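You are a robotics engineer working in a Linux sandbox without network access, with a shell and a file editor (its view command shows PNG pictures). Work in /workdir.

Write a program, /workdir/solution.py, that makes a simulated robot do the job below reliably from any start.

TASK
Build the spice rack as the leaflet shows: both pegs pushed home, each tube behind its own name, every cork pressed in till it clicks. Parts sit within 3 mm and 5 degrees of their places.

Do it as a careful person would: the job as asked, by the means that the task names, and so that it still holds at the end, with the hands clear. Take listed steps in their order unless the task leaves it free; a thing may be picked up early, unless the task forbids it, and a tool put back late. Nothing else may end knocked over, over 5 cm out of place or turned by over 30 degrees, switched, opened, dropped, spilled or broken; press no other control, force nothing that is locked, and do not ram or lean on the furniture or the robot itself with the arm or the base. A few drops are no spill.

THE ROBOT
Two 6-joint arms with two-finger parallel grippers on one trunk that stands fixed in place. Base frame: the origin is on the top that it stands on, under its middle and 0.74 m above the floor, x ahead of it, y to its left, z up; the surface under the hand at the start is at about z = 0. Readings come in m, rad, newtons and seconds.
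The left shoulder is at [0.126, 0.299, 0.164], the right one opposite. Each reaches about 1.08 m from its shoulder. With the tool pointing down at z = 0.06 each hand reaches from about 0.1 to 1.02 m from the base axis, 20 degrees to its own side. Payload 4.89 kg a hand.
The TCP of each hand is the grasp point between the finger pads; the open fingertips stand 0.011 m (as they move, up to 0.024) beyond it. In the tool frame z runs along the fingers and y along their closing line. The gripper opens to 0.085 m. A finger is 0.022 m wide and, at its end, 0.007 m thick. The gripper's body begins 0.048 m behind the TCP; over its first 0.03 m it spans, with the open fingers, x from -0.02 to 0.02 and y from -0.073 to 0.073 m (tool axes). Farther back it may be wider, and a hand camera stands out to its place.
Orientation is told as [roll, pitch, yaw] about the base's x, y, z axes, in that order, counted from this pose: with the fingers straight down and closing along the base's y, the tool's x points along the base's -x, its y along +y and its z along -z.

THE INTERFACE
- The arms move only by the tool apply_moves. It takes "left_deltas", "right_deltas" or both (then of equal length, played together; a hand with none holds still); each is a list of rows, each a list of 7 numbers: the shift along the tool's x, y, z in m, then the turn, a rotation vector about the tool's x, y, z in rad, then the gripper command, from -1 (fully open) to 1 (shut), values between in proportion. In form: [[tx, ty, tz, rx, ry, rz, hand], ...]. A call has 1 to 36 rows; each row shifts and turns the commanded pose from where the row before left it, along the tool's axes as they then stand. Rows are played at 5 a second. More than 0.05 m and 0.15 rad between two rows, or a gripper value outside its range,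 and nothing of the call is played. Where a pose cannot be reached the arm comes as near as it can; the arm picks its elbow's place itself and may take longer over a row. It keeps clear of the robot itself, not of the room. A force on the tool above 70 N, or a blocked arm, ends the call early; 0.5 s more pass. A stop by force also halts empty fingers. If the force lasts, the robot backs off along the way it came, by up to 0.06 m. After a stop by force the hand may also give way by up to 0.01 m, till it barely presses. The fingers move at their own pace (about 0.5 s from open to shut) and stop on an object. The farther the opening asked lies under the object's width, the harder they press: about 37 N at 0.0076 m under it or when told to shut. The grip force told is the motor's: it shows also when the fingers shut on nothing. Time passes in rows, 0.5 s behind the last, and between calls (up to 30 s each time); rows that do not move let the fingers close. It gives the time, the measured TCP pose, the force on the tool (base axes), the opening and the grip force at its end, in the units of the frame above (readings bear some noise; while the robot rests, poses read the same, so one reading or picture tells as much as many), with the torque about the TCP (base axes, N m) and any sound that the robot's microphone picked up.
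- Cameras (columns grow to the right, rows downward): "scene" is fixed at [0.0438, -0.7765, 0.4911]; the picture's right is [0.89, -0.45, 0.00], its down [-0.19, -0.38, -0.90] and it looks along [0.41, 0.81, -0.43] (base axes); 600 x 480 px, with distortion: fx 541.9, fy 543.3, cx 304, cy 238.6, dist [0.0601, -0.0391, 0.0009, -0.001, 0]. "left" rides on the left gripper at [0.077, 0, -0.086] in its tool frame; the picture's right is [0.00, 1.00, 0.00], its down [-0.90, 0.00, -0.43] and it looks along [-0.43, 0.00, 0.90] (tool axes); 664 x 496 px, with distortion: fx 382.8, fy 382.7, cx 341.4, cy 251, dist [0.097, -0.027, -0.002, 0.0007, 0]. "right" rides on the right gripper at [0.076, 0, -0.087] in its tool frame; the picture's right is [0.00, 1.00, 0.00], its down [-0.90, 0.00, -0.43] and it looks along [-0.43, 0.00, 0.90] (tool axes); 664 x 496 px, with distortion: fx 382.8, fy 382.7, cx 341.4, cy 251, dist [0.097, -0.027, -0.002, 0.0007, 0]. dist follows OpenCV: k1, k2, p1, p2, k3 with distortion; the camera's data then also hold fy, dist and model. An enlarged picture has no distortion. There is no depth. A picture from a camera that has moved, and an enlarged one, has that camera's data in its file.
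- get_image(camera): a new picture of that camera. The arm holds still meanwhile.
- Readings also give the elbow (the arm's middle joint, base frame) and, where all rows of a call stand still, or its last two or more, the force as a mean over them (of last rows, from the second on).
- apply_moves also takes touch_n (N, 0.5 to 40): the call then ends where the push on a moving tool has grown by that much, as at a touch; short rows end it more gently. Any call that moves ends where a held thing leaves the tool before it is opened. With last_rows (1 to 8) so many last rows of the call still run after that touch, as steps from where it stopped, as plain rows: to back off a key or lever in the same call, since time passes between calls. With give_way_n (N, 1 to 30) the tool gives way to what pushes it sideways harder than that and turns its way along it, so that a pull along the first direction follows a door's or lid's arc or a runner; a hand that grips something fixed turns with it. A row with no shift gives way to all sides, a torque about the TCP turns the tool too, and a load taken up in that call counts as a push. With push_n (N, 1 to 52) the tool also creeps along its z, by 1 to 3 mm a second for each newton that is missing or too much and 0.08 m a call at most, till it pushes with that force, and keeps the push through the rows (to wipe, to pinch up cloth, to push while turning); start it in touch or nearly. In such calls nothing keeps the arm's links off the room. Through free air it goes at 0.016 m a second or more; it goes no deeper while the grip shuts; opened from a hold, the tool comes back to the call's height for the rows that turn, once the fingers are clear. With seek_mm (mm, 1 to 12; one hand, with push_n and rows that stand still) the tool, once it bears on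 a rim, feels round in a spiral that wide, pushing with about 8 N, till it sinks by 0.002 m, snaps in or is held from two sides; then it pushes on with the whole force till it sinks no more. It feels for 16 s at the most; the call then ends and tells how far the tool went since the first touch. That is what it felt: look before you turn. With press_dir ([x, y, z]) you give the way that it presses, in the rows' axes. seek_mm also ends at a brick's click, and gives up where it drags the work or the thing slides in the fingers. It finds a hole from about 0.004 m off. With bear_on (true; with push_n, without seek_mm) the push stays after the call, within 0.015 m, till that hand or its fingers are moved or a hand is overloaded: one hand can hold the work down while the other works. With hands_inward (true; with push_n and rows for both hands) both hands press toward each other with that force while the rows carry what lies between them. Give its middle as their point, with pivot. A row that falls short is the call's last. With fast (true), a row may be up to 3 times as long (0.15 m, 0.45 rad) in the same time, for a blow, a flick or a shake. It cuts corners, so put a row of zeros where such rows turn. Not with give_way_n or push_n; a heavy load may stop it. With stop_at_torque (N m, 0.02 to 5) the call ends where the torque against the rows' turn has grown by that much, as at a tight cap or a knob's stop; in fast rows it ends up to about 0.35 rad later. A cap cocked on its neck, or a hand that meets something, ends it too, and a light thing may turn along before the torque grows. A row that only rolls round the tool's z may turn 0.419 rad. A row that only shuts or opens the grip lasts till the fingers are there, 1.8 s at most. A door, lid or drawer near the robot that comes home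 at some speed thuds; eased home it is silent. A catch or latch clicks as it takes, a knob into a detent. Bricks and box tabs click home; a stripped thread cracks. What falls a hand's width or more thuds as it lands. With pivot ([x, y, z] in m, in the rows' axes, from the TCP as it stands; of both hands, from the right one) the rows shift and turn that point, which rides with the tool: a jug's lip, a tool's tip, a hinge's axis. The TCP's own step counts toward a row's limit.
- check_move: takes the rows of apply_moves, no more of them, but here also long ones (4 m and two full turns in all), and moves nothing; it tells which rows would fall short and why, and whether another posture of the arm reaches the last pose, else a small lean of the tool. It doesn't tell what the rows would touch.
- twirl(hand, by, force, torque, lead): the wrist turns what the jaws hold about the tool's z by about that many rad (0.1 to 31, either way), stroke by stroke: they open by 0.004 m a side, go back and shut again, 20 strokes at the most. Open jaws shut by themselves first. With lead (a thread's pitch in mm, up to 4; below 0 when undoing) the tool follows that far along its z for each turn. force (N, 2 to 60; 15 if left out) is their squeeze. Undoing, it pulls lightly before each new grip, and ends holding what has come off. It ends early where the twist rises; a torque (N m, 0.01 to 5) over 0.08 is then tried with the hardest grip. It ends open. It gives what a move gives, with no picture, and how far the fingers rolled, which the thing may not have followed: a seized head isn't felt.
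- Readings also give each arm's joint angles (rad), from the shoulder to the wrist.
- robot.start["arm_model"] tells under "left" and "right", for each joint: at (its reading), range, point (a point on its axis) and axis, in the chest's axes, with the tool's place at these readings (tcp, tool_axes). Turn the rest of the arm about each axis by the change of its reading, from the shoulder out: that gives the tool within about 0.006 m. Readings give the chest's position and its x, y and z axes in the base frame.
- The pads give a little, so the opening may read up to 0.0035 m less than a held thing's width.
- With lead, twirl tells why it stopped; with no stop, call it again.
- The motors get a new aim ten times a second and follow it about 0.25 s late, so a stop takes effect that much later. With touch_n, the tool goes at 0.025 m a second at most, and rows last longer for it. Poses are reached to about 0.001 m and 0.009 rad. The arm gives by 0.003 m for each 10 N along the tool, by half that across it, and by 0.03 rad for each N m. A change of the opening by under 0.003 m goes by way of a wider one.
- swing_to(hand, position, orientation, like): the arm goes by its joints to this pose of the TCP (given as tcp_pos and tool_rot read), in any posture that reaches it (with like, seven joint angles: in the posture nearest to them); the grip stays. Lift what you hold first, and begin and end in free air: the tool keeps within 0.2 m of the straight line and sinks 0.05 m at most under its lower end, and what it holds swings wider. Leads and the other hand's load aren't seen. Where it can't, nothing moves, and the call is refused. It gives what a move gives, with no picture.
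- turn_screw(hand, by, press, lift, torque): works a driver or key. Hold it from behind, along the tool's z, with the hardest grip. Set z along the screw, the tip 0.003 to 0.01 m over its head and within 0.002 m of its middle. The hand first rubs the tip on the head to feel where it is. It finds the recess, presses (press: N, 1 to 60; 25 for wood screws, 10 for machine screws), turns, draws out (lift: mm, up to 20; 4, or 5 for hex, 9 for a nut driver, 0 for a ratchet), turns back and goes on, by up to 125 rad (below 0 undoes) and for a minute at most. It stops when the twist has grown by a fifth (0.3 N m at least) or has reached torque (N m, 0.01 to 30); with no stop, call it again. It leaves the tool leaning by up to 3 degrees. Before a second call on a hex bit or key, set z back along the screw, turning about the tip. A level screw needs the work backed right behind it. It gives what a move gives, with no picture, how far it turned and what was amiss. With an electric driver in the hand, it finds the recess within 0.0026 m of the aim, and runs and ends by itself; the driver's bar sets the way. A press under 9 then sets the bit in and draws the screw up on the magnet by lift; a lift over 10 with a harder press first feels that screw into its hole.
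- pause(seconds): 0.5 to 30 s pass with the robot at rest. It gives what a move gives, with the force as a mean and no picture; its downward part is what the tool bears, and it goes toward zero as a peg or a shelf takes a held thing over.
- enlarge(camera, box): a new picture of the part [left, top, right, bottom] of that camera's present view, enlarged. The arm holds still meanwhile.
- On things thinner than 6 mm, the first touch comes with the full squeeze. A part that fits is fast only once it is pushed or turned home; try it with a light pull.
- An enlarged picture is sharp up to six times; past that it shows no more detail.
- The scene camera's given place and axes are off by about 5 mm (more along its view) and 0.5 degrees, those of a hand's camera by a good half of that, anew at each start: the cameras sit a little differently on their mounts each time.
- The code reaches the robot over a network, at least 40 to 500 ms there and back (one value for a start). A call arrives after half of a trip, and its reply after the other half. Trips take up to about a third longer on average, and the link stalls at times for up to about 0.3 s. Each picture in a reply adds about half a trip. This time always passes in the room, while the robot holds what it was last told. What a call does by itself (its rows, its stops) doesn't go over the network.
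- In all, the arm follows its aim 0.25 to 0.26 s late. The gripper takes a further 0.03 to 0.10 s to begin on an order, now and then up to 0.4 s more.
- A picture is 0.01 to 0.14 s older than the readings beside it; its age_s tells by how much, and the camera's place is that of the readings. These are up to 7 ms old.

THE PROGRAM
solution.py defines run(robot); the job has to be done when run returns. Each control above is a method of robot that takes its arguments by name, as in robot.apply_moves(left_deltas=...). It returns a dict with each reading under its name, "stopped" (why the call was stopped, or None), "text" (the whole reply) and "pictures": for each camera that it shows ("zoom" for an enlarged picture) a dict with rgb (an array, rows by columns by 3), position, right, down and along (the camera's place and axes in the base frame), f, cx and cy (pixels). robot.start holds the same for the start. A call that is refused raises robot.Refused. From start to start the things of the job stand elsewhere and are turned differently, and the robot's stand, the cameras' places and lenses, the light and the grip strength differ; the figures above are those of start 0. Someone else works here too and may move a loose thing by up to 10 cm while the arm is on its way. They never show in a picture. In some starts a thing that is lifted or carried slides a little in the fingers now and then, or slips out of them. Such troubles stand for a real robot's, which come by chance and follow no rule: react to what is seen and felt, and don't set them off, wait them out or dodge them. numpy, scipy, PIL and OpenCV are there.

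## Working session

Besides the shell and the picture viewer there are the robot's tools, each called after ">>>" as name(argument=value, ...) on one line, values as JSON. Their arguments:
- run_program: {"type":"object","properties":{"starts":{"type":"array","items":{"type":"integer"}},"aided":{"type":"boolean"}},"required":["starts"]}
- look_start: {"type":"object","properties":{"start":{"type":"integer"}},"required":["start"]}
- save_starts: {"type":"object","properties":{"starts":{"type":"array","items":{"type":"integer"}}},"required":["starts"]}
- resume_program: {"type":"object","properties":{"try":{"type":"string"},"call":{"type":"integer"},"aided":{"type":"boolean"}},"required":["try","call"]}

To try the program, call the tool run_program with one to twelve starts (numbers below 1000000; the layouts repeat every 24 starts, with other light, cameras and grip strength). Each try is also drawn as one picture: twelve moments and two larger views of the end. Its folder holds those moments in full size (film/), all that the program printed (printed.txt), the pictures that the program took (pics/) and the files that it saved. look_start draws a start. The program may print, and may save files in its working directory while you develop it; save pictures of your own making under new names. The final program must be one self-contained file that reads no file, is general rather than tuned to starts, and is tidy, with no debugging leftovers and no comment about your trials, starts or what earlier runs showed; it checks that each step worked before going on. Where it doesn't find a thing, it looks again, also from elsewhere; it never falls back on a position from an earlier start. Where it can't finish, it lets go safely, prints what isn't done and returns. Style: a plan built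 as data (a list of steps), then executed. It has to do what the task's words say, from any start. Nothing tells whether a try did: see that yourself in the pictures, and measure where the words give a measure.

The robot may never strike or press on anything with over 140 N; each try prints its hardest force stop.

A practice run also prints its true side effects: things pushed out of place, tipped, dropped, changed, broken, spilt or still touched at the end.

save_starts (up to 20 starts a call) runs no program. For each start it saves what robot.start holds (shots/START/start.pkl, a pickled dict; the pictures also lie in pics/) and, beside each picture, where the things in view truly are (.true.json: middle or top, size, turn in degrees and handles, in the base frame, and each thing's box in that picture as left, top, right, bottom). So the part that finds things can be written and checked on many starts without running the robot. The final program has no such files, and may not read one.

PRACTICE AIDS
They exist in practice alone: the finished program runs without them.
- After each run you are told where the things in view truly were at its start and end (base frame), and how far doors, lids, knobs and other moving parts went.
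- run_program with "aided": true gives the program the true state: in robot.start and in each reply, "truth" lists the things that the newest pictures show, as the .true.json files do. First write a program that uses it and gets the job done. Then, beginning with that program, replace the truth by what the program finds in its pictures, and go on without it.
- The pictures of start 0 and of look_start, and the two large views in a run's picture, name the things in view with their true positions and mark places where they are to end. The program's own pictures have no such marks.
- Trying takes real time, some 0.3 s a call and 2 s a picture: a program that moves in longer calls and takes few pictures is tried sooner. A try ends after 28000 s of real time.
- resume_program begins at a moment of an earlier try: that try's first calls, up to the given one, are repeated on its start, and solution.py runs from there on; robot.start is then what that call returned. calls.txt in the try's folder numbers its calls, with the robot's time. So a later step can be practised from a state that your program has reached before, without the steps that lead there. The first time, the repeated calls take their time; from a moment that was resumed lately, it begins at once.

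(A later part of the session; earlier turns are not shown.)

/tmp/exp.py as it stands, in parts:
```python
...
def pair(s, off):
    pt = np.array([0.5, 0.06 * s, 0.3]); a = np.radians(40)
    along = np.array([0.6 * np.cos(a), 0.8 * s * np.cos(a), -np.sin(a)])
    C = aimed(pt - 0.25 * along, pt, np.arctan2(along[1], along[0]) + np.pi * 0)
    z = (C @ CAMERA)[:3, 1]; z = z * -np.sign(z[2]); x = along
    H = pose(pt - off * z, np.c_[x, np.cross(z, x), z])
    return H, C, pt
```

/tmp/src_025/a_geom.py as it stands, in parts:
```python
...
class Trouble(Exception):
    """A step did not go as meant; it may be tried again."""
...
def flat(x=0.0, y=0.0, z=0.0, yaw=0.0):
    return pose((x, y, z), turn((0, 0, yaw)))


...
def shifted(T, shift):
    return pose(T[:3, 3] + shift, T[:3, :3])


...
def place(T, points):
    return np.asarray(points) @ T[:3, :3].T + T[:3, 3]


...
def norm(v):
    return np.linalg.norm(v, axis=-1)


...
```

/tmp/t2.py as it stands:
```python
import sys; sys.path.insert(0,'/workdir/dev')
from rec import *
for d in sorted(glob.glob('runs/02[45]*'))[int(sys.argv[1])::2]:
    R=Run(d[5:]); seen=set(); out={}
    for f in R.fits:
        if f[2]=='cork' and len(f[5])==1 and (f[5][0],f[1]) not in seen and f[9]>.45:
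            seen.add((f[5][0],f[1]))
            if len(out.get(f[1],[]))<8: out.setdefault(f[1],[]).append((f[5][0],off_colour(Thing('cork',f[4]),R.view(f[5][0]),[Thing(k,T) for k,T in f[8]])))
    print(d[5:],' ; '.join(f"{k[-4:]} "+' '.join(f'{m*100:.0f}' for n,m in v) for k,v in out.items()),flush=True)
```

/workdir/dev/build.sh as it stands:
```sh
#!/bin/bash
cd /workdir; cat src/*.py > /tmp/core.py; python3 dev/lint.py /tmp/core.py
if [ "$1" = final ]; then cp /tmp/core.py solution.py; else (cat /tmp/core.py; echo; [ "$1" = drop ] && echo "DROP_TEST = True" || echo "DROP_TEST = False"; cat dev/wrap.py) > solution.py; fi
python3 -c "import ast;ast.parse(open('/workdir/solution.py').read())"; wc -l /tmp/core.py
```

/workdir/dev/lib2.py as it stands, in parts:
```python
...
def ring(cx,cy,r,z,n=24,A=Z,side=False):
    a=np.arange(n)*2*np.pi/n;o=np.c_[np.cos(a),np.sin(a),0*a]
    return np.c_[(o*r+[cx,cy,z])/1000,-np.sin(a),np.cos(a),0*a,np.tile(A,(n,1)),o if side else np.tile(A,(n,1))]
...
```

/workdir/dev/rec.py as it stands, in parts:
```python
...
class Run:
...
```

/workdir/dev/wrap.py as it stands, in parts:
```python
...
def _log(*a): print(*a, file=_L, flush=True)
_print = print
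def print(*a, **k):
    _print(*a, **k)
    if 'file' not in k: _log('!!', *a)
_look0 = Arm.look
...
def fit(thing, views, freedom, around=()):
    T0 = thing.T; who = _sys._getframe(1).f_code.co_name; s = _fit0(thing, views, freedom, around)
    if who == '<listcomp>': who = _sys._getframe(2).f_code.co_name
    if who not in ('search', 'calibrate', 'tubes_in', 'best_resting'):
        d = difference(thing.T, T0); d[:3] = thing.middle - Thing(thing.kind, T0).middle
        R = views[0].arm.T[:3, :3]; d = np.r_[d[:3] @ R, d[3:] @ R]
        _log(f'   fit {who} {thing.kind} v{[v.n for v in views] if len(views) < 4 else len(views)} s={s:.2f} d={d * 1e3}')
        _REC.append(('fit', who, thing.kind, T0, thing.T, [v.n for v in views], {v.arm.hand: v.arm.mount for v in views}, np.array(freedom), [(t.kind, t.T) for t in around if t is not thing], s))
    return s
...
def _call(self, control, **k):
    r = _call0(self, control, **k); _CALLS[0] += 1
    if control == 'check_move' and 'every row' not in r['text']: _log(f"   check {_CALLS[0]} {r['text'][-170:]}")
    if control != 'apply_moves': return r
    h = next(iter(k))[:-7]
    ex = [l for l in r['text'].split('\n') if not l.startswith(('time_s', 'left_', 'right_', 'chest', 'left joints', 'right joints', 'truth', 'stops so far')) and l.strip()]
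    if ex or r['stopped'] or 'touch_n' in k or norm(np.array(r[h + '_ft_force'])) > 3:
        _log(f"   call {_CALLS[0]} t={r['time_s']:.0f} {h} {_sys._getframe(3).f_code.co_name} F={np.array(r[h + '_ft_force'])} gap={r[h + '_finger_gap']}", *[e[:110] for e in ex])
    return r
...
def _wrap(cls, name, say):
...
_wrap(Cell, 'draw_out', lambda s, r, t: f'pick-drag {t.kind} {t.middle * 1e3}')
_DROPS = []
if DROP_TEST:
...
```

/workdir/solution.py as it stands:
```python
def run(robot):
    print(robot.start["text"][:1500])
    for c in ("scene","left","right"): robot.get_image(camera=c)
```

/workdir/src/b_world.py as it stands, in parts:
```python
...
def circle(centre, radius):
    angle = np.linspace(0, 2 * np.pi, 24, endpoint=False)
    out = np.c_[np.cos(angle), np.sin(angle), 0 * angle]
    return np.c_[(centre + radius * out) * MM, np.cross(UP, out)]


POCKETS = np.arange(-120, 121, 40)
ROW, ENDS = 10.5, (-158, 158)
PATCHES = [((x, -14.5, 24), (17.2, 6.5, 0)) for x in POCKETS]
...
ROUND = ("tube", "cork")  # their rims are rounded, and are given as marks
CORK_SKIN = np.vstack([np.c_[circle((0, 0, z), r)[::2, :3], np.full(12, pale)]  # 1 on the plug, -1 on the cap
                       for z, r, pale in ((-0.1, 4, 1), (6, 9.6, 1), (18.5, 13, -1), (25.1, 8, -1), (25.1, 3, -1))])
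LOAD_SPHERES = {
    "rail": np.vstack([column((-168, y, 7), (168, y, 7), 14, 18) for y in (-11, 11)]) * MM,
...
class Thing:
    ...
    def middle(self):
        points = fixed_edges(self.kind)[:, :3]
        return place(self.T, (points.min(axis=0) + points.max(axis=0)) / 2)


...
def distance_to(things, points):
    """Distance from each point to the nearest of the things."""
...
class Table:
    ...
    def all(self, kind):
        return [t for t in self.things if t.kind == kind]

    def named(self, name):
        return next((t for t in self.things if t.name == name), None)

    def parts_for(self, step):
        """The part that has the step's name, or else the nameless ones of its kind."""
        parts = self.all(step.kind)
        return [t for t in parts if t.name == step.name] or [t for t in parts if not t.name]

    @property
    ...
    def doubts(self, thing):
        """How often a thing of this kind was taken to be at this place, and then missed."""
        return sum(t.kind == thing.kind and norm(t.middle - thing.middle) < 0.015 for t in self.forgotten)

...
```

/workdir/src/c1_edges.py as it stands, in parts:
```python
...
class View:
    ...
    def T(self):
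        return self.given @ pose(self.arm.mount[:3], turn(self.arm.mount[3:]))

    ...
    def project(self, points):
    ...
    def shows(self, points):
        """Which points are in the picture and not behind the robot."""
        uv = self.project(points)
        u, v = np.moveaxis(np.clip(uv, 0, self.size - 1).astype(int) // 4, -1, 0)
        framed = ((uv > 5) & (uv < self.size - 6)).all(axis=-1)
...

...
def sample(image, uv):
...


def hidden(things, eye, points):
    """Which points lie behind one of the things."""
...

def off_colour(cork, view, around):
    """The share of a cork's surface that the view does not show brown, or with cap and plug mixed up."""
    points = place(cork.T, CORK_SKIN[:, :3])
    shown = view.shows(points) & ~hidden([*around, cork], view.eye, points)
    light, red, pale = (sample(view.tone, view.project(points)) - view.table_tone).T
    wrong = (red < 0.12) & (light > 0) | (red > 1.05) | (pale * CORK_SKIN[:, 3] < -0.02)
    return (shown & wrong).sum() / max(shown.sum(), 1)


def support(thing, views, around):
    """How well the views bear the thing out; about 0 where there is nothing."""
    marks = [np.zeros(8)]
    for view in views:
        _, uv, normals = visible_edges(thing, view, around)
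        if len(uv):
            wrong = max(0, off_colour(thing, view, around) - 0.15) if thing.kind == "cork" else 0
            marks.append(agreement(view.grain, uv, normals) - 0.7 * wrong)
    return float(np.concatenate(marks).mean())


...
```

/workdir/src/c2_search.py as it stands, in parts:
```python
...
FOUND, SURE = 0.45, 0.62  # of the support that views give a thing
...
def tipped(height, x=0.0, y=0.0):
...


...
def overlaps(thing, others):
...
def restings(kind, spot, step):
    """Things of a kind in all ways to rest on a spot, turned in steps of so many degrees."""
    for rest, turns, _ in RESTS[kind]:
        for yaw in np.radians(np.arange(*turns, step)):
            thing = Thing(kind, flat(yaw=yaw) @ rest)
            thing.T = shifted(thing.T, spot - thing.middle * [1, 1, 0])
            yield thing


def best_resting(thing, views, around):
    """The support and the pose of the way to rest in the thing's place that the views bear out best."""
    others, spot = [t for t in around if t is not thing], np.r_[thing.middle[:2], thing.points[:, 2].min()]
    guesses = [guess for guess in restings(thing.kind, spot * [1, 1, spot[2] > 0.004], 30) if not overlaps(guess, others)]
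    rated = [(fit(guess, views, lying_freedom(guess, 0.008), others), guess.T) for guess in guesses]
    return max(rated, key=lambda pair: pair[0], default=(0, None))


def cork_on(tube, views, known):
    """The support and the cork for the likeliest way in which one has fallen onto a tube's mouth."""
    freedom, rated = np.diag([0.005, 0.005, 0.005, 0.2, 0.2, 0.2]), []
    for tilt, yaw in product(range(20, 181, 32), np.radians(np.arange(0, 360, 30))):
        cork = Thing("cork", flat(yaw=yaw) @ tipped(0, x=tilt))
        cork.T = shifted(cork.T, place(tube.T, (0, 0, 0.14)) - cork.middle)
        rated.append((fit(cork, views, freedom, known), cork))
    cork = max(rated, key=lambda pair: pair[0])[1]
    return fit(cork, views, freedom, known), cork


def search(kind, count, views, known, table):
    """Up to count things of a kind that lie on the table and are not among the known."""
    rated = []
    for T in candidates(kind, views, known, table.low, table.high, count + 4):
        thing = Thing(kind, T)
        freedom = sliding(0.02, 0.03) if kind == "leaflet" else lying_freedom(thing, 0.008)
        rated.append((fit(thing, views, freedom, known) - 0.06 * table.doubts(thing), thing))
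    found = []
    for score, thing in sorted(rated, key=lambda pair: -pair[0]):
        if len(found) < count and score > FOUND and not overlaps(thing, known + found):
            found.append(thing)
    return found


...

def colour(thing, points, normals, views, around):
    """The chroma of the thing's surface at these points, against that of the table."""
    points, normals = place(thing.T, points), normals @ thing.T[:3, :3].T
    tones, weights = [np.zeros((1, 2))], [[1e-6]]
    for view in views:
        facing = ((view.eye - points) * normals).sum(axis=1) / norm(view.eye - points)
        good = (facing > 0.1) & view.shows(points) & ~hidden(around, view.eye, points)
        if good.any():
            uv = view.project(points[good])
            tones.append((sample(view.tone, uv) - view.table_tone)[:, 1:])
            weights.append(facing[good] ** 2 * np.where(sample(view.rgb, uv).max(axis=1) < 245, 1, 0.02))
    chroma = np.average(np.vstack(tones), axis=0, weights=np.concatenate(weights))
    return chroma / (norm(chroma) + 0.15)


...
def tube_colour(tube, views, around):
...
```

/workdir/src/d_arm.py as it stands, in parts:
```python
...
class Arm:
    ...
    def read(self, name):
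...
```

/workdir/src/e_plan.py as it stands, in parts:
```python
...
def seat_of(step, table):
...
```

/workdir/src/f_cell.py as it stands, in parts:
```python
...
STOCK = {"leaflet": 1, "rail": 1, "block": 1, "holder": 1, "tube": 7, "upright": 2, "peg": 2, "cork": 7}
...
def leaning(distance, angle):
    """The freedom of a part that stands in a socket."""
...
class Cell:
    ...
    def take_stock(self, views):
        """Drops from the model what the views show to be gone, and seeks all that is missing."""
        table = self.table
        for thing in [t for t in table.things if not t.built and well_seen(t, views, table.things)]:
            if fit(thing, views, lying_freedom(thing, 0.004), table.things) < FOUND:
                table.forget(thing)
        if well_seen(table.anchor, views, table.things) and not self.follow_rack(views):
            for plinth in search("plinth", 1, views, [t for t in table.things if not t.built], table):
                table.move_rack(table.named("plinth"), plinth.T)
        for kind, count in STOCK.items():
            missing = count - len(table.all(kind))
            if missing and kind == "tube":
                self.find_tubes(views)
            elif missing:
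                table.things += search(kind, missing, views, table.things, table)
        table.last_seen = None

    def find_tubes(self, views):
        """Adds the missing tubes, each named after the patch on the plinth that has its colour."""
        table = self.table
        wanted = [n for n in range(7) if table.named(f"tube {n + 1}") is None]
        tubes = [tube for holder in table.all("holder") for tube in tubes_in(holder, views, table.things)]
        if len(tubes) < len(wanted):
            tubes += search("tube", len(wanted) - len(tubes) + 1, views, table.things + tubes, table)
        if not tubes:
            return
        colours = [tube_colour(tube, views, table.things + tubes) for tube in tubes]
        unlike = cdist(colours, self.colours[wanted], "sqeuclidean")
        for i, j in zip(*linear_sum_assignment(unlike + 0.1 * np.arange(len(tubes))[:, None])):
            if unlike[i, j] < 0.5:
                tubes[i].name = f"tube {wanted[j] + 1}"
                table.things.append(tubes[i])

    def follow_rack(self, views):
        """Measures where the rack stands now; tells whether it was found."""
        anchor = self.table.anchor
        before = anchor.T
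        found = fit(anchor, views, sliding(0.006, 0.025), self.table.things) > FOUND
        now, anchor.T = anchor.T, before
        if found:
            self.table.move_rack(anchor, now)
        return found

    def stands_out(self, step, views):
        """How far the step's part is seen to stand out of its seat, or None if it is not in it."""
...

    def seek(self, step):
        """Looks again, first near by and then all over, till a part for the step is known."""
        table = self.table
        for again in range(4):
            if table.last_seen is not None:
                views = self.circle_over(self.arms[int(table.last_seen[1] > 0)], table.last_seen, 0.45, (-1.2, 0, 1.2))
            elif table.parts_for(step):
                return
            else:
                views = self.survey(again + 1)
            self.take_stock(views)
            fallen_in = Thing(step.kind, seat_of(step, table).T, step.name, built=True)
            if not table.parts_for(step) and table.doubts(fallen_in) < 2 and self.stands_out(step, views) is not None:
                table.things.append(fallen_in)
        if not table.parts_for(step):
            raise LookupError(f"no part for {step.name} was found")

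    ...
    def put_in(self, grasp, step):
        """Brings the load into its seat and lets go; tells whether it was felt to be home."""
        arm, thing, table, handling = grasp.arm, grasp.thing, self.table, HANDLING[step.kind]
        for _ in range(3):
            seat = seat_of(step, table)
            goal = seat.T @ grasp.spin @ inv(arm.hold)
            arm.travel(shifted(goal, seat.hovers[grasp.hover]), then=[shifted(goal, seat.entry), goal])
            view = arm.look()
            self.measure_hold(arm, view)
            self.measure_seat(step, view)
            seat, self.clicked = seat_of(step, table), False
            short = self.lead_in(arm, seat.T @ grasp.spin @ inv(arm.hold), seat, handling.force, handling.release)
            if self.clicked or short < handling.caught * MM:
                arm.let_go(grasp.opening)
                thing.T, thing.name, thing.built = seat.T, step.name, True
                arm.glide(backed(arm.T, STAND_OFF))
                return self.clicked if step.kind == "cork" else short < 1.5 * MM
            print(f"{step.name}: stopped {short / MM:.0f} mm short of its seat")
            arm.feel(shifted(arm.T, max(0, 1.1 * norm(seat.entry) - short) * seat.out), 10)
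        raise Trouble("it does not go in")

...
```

View /workdir/dev/a.png

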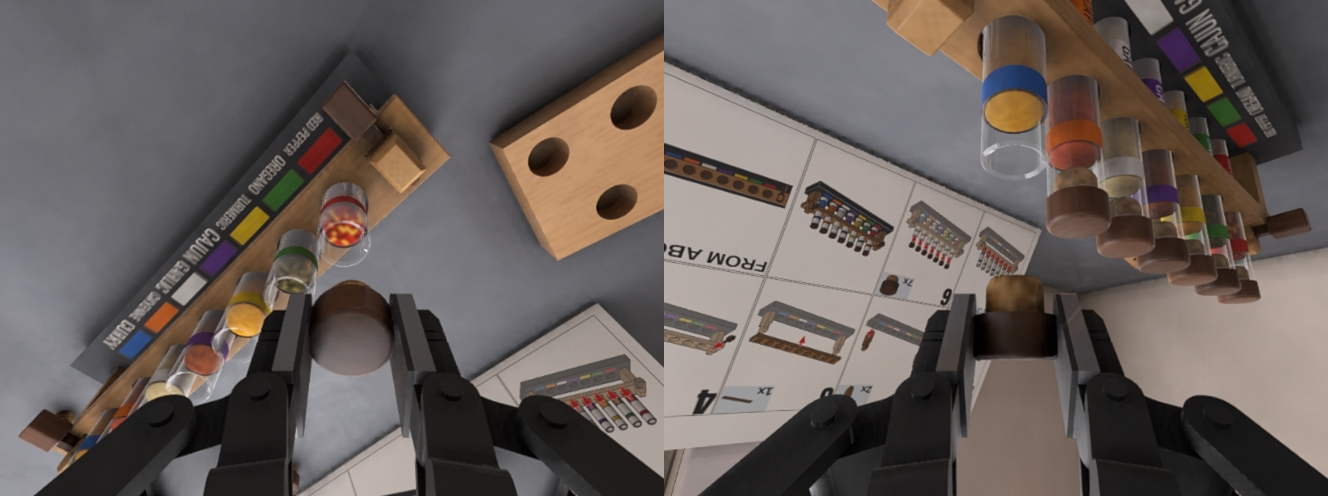

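```bash
cd /workdir; python3 - <<'E'
def edit(p,*pairs):
    s=open(p).read()
    for a,b in pairs:
        assert s.count(a)==1,(p,a,s.count(a))
        s=s.replace(a,b)
    open(p,'w').write(s)
s=open('src/b_world.py').read()
a=s.index('CORK_SKIN ='); b=s.index('LOAD_SPHERES =')
s=s[:a]+'''CORK_SKIN = np.vstack([ring(-0.1, 4, -1), ring(6, 9.6), ring(18.5, 13), ring(25.1, 8, 1), ring(25.1, 3, 1)])
LABEL_SKIN = np.vstack([ring(z, 12.6) for z in (28, 54, 101, 104)])
'''+s[b:]
s=s.replace('''POCKETS = np.arange''','''def ring(z, radius, up=0):
    """Rows of point and normal round a cylinder, or on a face that looks up (1) or down (-1)."""
    rows = circle((0, 0, z), radius)
    return np.c_[rows[:, :3], np.cross(rows[:, 3:], UP) * (up == 0) + up * UP]


POCKETS = np.arange''')
open('src/b_world.py','w').write(s)
s=open('src/c1_edges.py').read()
a=s.index('def off_colour'); b=s.index('def support(')
s=s[:a]+'''def facing(thing, skin, view, around):
    """Pixels of a thing's skin points, and how squarely each faces the view; 0 where it is not seen."""
    points, normals = place(thing.T, skin[:, :3]), skin[:, 3:] @ thing.T[:3, :3].T
    square = np.maximum(((view.eye - points) * normals).sum(axis=1), 0) / norm(view.eye - points)
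    return view.project(points), square * (view.shows(points) & ~hidden([*around, thing], view.eye, points))


def off_colour(cork, view, around):
    """The share of a cork's skin that looks white or red, or has the pale plug and dark cap mixed up."""
    uv, square = facing(cork, CORK_SKIN, view, around)
    light, red, pale = (sample(view.tone, uv) - view.table_tone).T
    wrong = (red < 0.12) & (light > 0.35) | (red > 1.05) | (pale * np.sign(CORK_SKIN[:, 2] - 0.012) > 0.02)
    return wrong @ square ** 2 / (square @ square + 1)


'''+s[b:]
open('src/c1_edges.py','w').write(s)
s=open('src/c2_search.py').read()
a=s.index('def colour(thing')
s=s[:a]+'''def colour(thing, skin, views, around):
    """The chroma of the thing's skin, against that of the table."""
    tones, weights = [], []
    for view in views:
        uv, square = facing(thing, skin, view, around)
        tones.append((sample(view.tone, uv) - view.table_tone)[:, 1:])
        weights.append(square ** 2 * np.where(sample(view.rgb, uv).max(axis=1) < 245, 1, 0.02) + 1e-9)
    chroma = np.average(np.vstack(tones), axis=0, weights=np.concatenate(weights))
    return chroma / (norm(chroma) + 0.15)


def patch_colours(plinth, views, around):
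    spots = np.array([(x, y, 0) for x in (-10, 0, 10) for y in (-2, 2)])
    return np.array([colour(plinth, np.c_[(at + spots) * MM, UP + 0 * spots], views, around) for at, _ in PATCHES])
'''
s=s.replace('''    others, spot = [t for t in around if t is not thing], np.r_[thing.middle[:2], thing.points[:, 2].min()]
    guesses = [guess for guess in restings(thing.kind, spot * [1, 1, spot[2] > 0.004], 30) if not overlaps(guess, others)]
''','''    others = [t for t in around if t is not thing]
    guesses = [guess for guess in restings(thing.kind, thing.middle, 30) if not overlaps(guess, others)]
''').replace('shifted(thing.T, spot - thing.middle * [1, 1, 0])','shifted(thing.T, (spot - thing.middle) * [1, 1, 0])').replace('to rest on a spot','to rest on the table over a spot')
s=s.replace('''    """The support and the cork for the likeliest way in which one has fallen onto a tube's mouth."""''','''    """The support and the cork for the likeliest way in which one lies askew in a tube's mouth."""''')
open('src/c2_search.py','w').write(s)
edit('src/f_cell.py',
('tube_colour(tube, views, table.things + tubes)','colour(tube, LABEL_SKIN, views, table.things + tubes)'),
('''                table.things += search(kind, missing, views, table.things, table)
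''','''                table.things += search(kind, missing, views, table.things, table)
        self.find_askew_cork(views)
'''),
('''    def follow_rack(self, views):''','''    def find_askew_cork(self, views):
        """Adds a missing cork if it has fallen onto one of the open tubes in the rack."""
        table = self.table
        for tube in table.all("tube"):
            is_open = distance_to(table.all("cork"), place(tube.T, (0, 0, 0.138))) > 5 * MM
            if tube.built and is_open and len(table.all("cork")) < STOCK["cork"]:
                score, cork = cork_on(tube, views, table.things)
                if score - 0.06 * table.doubts(cork) > FOUND + 0.05:
                    table.things.append(cork)

    def follow_rack(self, views):'''),
('''        raise Trouble("it does not go in")''','''        table.last_seen = seat.T[:3, 3]
        raise Trouble("it does not go in")'''))
edit('src/b_world.py',
('''        """The part that has the step's name, or else the nameless ones of its kind."""
        parts = self.all(step.kind)
        return [t for t in parts if t.name == step.name] or [t for t in parts if not t.name]
''','''        """The part that has the step's name, or else one that lies on the rack, or else any nameless one."""
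        parts = self.all(step.kind)
        free = [t for t in parts if not t.name]
        return [t for t in parts if t.name == step.name] or [t for t in free if t.middle[2] > 0.1] or free
'''))
E
sed -i 's/tube_colour(t,views,K)/colour(t,LABEL_SKIN,views,K)/' /tmp/t1.py
cat > /tmp/m.py <<'E'
import sys,time; sys.path.insert(0,'/workdir/dev')
from rec import *
def case(r,name,ns):
    R=Run(r); st=[s for s in R.states if s[1]==name][0]; K=[Thing(*t) for t in st[3]]
    V=[R.view(n) for n in ns]; t0=time.time(); o=[]
    for t in K:
        if t.kind=='tube' and t.built and int(t.name[-1])>=int(name[-1]):
            s,c=cork_on(t,V,K); o.append(f'{t.name[-1]}:{s:.2f}/{np.degrees(np.arccos(c.T[2,2])):.0f}')
    print(r,name,*o,flush=True)
case('025_start133','cork 3',(80,81,82))
case('025_start133','cork 4',(123,124,125))
case('025_start128','cork 4',(76,77,78))
import re
for r in ('025_start123','025_start124','025_start125','025_start127','025_start130','025_start131'):
    L=open(f'runs/{r}/log.txt').read()
    for m in re.finditer(r'INJECT (cork \d).*?follow_rack rail v\[(\d+), (\d+), (\d+)\]',L,re.S): case(r,m[1],[int(x) for x in m.groups()[1:]])
E
export OMP_NUM_THREADS=1; (python3 /tmp/m.py > /tmp/c.txt 2>&1 & (python3 /tmp/t2.py 0; python3 /tmp/t2.py 1) > /tmp/b.txt 2>&1; wait); cat /tmp/b.txt | sed 's/ [0-9]\b//g'; cat /tmp/c.txt
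```

```text
024_start121 pick ; hold ; _out
024_start134 pick ; hold ; _out
024_start139 
025_start123 part 96 97 97 96 96 ; hold 86 93 91 90 93 95 ; _out 97 97 97 97 97 97
025_start125 part ; hold ; _out
025_start128 part 96 96 ; hold 90 90 92 86 ; _out
025_start130 part ; hold ; _out
025_start132 part ; hold ; _out
024_start126 pick ; hold ; _out
024_start136 pick ; hold ; _out
024_start141 pick ; hold ; _out
025_start124 part 91 ; hold ; _out
025_start127 part ; hold ; _out
025_start129 part ; hold ; _out
025_start131 part ; hold ; _out
025_start133 part ; hold ; _out 97 96 96 97 96 96
025_start133 cork 3 5:0.45/157 4:0.43/13 3:0.57/122 7:0.12/172 6:0.12/45
025_start133 cork 4 5:0.55/179 4:0.46/12 7:0.21/176 6:0.21/13
025_start128 cork 4 5:0.46/147 4:0.39/20 7:0.34/178 6:0.24/51
025_start123 cork 4 5:0.01/116 4:0.00/20 7:0.31/14 6:0.43/80
025_start123 cork 6 7:0.30/149 6:0.39/15
025_start124 cork 1 5:0.39/144 4:0.62/15 2:0.55/177 1:0.44/7 7:0.32/86 6:0.46/79
025_start124 cork 4 5:0.34/55 4:0.47/12 7:0.22/150 6:0.34/14
025_start125 cork 1 5:0.34/83 3:0.00/20 2:0.00/20 1:0.00/20 7:0.29/20 6:0.49/79 4:0.00/20
025_start125 cork 5 5:0.46/152 7:0.15/178 6:0.21/15
025_start127 cork 1 5:0.53/149 4:0.45/50 3:0.47/177 1:0.00/20 7:0.22/155 6:0.26/15 2:0.52/46
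025_start127 cork 6 7:0.04/149 6:0.10/21
025_start130 cork 2 5:0.49/157 4:0.37/10 3:0.15/175 2:0.50/176 6:0.35/52 7:0.41/178
025_start130 cork 5 5:0.00/20 6:0.00/116 7:0.24/51
025_start131 cork 3 5:0.59/175 3:0.30/111 7:0.17/146 6:0.31/15 4:0.50/17
025_start131 cork 5 5:0.61/171 7:0.25/178 6:0.30/15
```

```bash
cd /workdir; python3 - <<'E'
def edit(p,*pairs):
    s=open(p).read()
    for a,b in pairs:
        assert s.count(a)==1,(p,a,s.count(a))
        s=s.replace(a,b)
    open(p,'w').write(s)
s=open('src/c2_search.py').read()
a=s.index('def cork_on'); b=s.index('def search(kind')
s=s[:a]+'''def cork_on(tube, views, known):
    """The support and the cork for the likeliest way in which one lies askew on a tube's mouth."""
    freedom, rated = np.diag([0.005, 0.005, 0.003, 0.2, 0.2, 0.2]), []
    spot = place(tube.T, (0, 0, 0.141))
    for tilt, yaw in product(range(20, 181, 32), np.radians(np.arange(0, 360, 30))):
        cork = Thing("cork", flat(yaw=yaw) @ tipped(0, x=tilt))
        cork.T = shifted(cork.T, spot - cork.middle)
        rated.append((fit(cork, views, freedom, known) * (cork.middle[2] > spot[2] - 4 * MM), cork))
    return max(rated, key=lambda pair: pair[0])


'''+s[b:]
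open('src/c2_search.py','w').write(s)
s=open('src/f_cell.py').read()
a=s.index('    def find_askew_cork'); b=s.index('    def follow_rack(')
s=s[:a]+s[b:]
s=s.replace('        self.find_askew_cork(views)\n','')
a=s.index('            fallen_in = Thing'); b=s.index('        if not table.parts_for(step):\n            raise LookupError')
s=s[:a]+'''            if len(table.all(step.kind)) < STOCK[step.kind]:
                table.things += self.fallen_in(step, views)
'''+s[b:]
s=s.replace('''    def seek(self, step):''','''    def fallen_in(self, step, views):
        """A missing part that has fallen onto the step's seat, or into it, as a list of one or none."""
        table = self.table
        if step.kind == "cork":
            score, cork = cork_on(table.named(step.onto), views, table.things)
            if score - 0.06 * table.doubts(cork) > FOUND + 0.05:
                return [cork]
        part = Thing(step.kind, seat_of(step, table).T, step.name, built=True)
        likely = table.named(step.name) is None and table.doubts(part) < 2
        return [part] if likely and self.stands_out(step, views) is not None else []

    def seek(self, step):''')
open('src/f_cell.py','w').write(s)
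E
cat >> /tmp/m.py <<'E'
print('seated test on empty mouths')
for r in ('025_start124','025_start127','025_start130','025_start131'):
    L=open(f'runs/{r}/log.txt').read(); R=Run(r)
    for m in re.finditer(r'INJECT (cork \d).*?follow_rack rail v\[(\d+), (\d+), (\d+)\]',L,re.S):
        st=[s for s in R.states if s[1]==m[1]][0]; K=[Thing(*t) for t in st[3]]; V=[R.view(int(x)) for x in m.groups()[1:]]; o=[]
        for t in K:
            if t.kind=='tube' and t.built:
                o.append(f"{t.name[-1]}{'c' if int(t.name[-1])<int(m[1][-1]) else ''}:%.2f"%max(fit(Thing('cork',t.T@flat(0,0,.118+z)),V,np.array([[0,0,.004,0,0,0],*leaning(.001,.02)]),[k for k in K if k.name!='cork '+t.name[-1]]) for z in (0,.007)))
        print(r,m[1],*o)
E
OMP_NUM_THREADS=1 timeout 570 python3 /tmp/m.py
```

```text
025_start133 cork 3 5:0.36/149 4:0.37/17 3:0.58/123 7:0.11/120 6:0.10/16
025_start133 cork 4 5:0.34/147 4:0.29/19 7:0.13/179 6:0.22/16
025_start128 cork 4 5:0.24/149 4:0.25/20 7:0.15/150 6:0.22/52
025_start123 cork 4 5:0.00/116 4:0.00/20 7:0.28/16 6:0.28/177
025_start123 cork 6 7:0.22/145 6:0.29/19
025_start124 cork 1 5:0.35/122 4:0.47/48 2:0.44/151 1:0.34/18 7:0.28/121 6:0.41/22
025_start124 cork 4 5:0.17/16 4:0.33/17 7:0.13/15 6:0.25/23
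025_start125 cork 1 5:0.33/86 3:0.00/20 2:0.00/20 1:0.00/20 7:0.34/22 6:0.48/78 4:0.00/20
025_start125 cork 5 5:0.45/174 7:0.24/178 6:0.15/14
025_start127 cork 1 5:0.48/177 4:0.40/56 3:0.38/178 1:0.00/20 7:0.22/148 6:0.28/17 2:0.50/47
025_start127 cork 6 7:0.17/152 6:0.18/21
025_start130 cork 2 5:0.48/178 4:0.31/14 3:0.21/176 2:0.41/148 6:0.30/16 7:0.25/145
025_start130 cork 5 5:0.00/20 6:0.00/20 7:0.33/83
025_start131 cork 3 5:0.39/150 3:0.29/155 7:0.22/149 6:0.26/17 4:0.42/9
025_start131 cork 5 5:0.35/151 7:0.18/150 6:0.18/19
seated test on empty mouths
025_start124 cork 1 5:0.18 4:0.51 2:0.20 1:0.39 7:0.00 6:0.30
025_start124 cork 4 5:-0.02 4:0.40 2c:0.65 1c:0.62 7:0.12 6:0.25
025_start127 cork 1 5:0.28 4:0.30 3:-0.01 1:0.00 7:0.11 6:0.34 2:0.32
025_start127 cork 6 5c:0.75 4c:0.77 3c:0.83 1c:0.71 7:0.03 6:0.16 2c:0.81
025_start130 cork 2 5:0.09 4:0.29 3:0.15 2:0.11 1c:0.56 6:0.22 7:0.25
025_start130 cork 5 5:0.00 4c:0.00 3c:0.00 2c:0.00 1c:0.00 6:0.00 7:0.13
025_start131 cork 3 5:0.24 3:0.12 2c:0.56 1c:0.51 7:0.16 6:0.28 4:0.40
025_start131 cork 5 5:0.24 3c:0.58 2c:0.59 1c:0.59 7:0.10 6:0.24 4c:0.61
```

```bash
cd /workdir; sed -i 's/> FOUND + 0.05:/> (FOUND + SURE) \/ 2:/' src/f_cell.py; python3 - <<'E'
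s=open('dev/wrap.py').read()
s=s.replace("'tubes_in', 'best_resting')","'tubes_in', 'best_resting', 'cork_on')")
s=s.replace("if l.strip()]\n","if l.strip()]\n")
s=s.replace("'truth', 'stops so far'))","'truth', 'stops so far', 'hardest press'))")
s=s.replace("*[e[:110] for e in ex])","*[e[:110] for e in ex], *([r[h + '_tcp_pos'], r[h + '_joint angles']] if 'leant' in r['text'] or 'limit' in r['text'] else []))")
s=s.replace("""    _print(*a, **k)
    if 'file' not in k: _log('!!', *a)""","""    if 'file' in k or a[0].startswith(('FAILED', 'Stopped', 'Not', 'The', 'Trace', 'no part')) or len(a[0]) > 200: _print(*a, **k)
    if 'file' not in k: _log('!!', *a)""")
s=s.replace("_DROPS = []","_wrap(Cell, 'fallen_in', lambda s, r, *a: f'   fallen_in {[(t.built, t.middle * 1e3, round(t.T[2, 2], 2)) for t in r or []]}')\n_DROPS = []")
open('dev/wrap.py','w').write(s)
E
dev/build.sh drop; awk 'length>120{print FILENAME": "FNR": "length}' src/*.py
```

```text
long lines [583]
1697 /tmp/core.py
src/c1_edges.py: 199: 121
```

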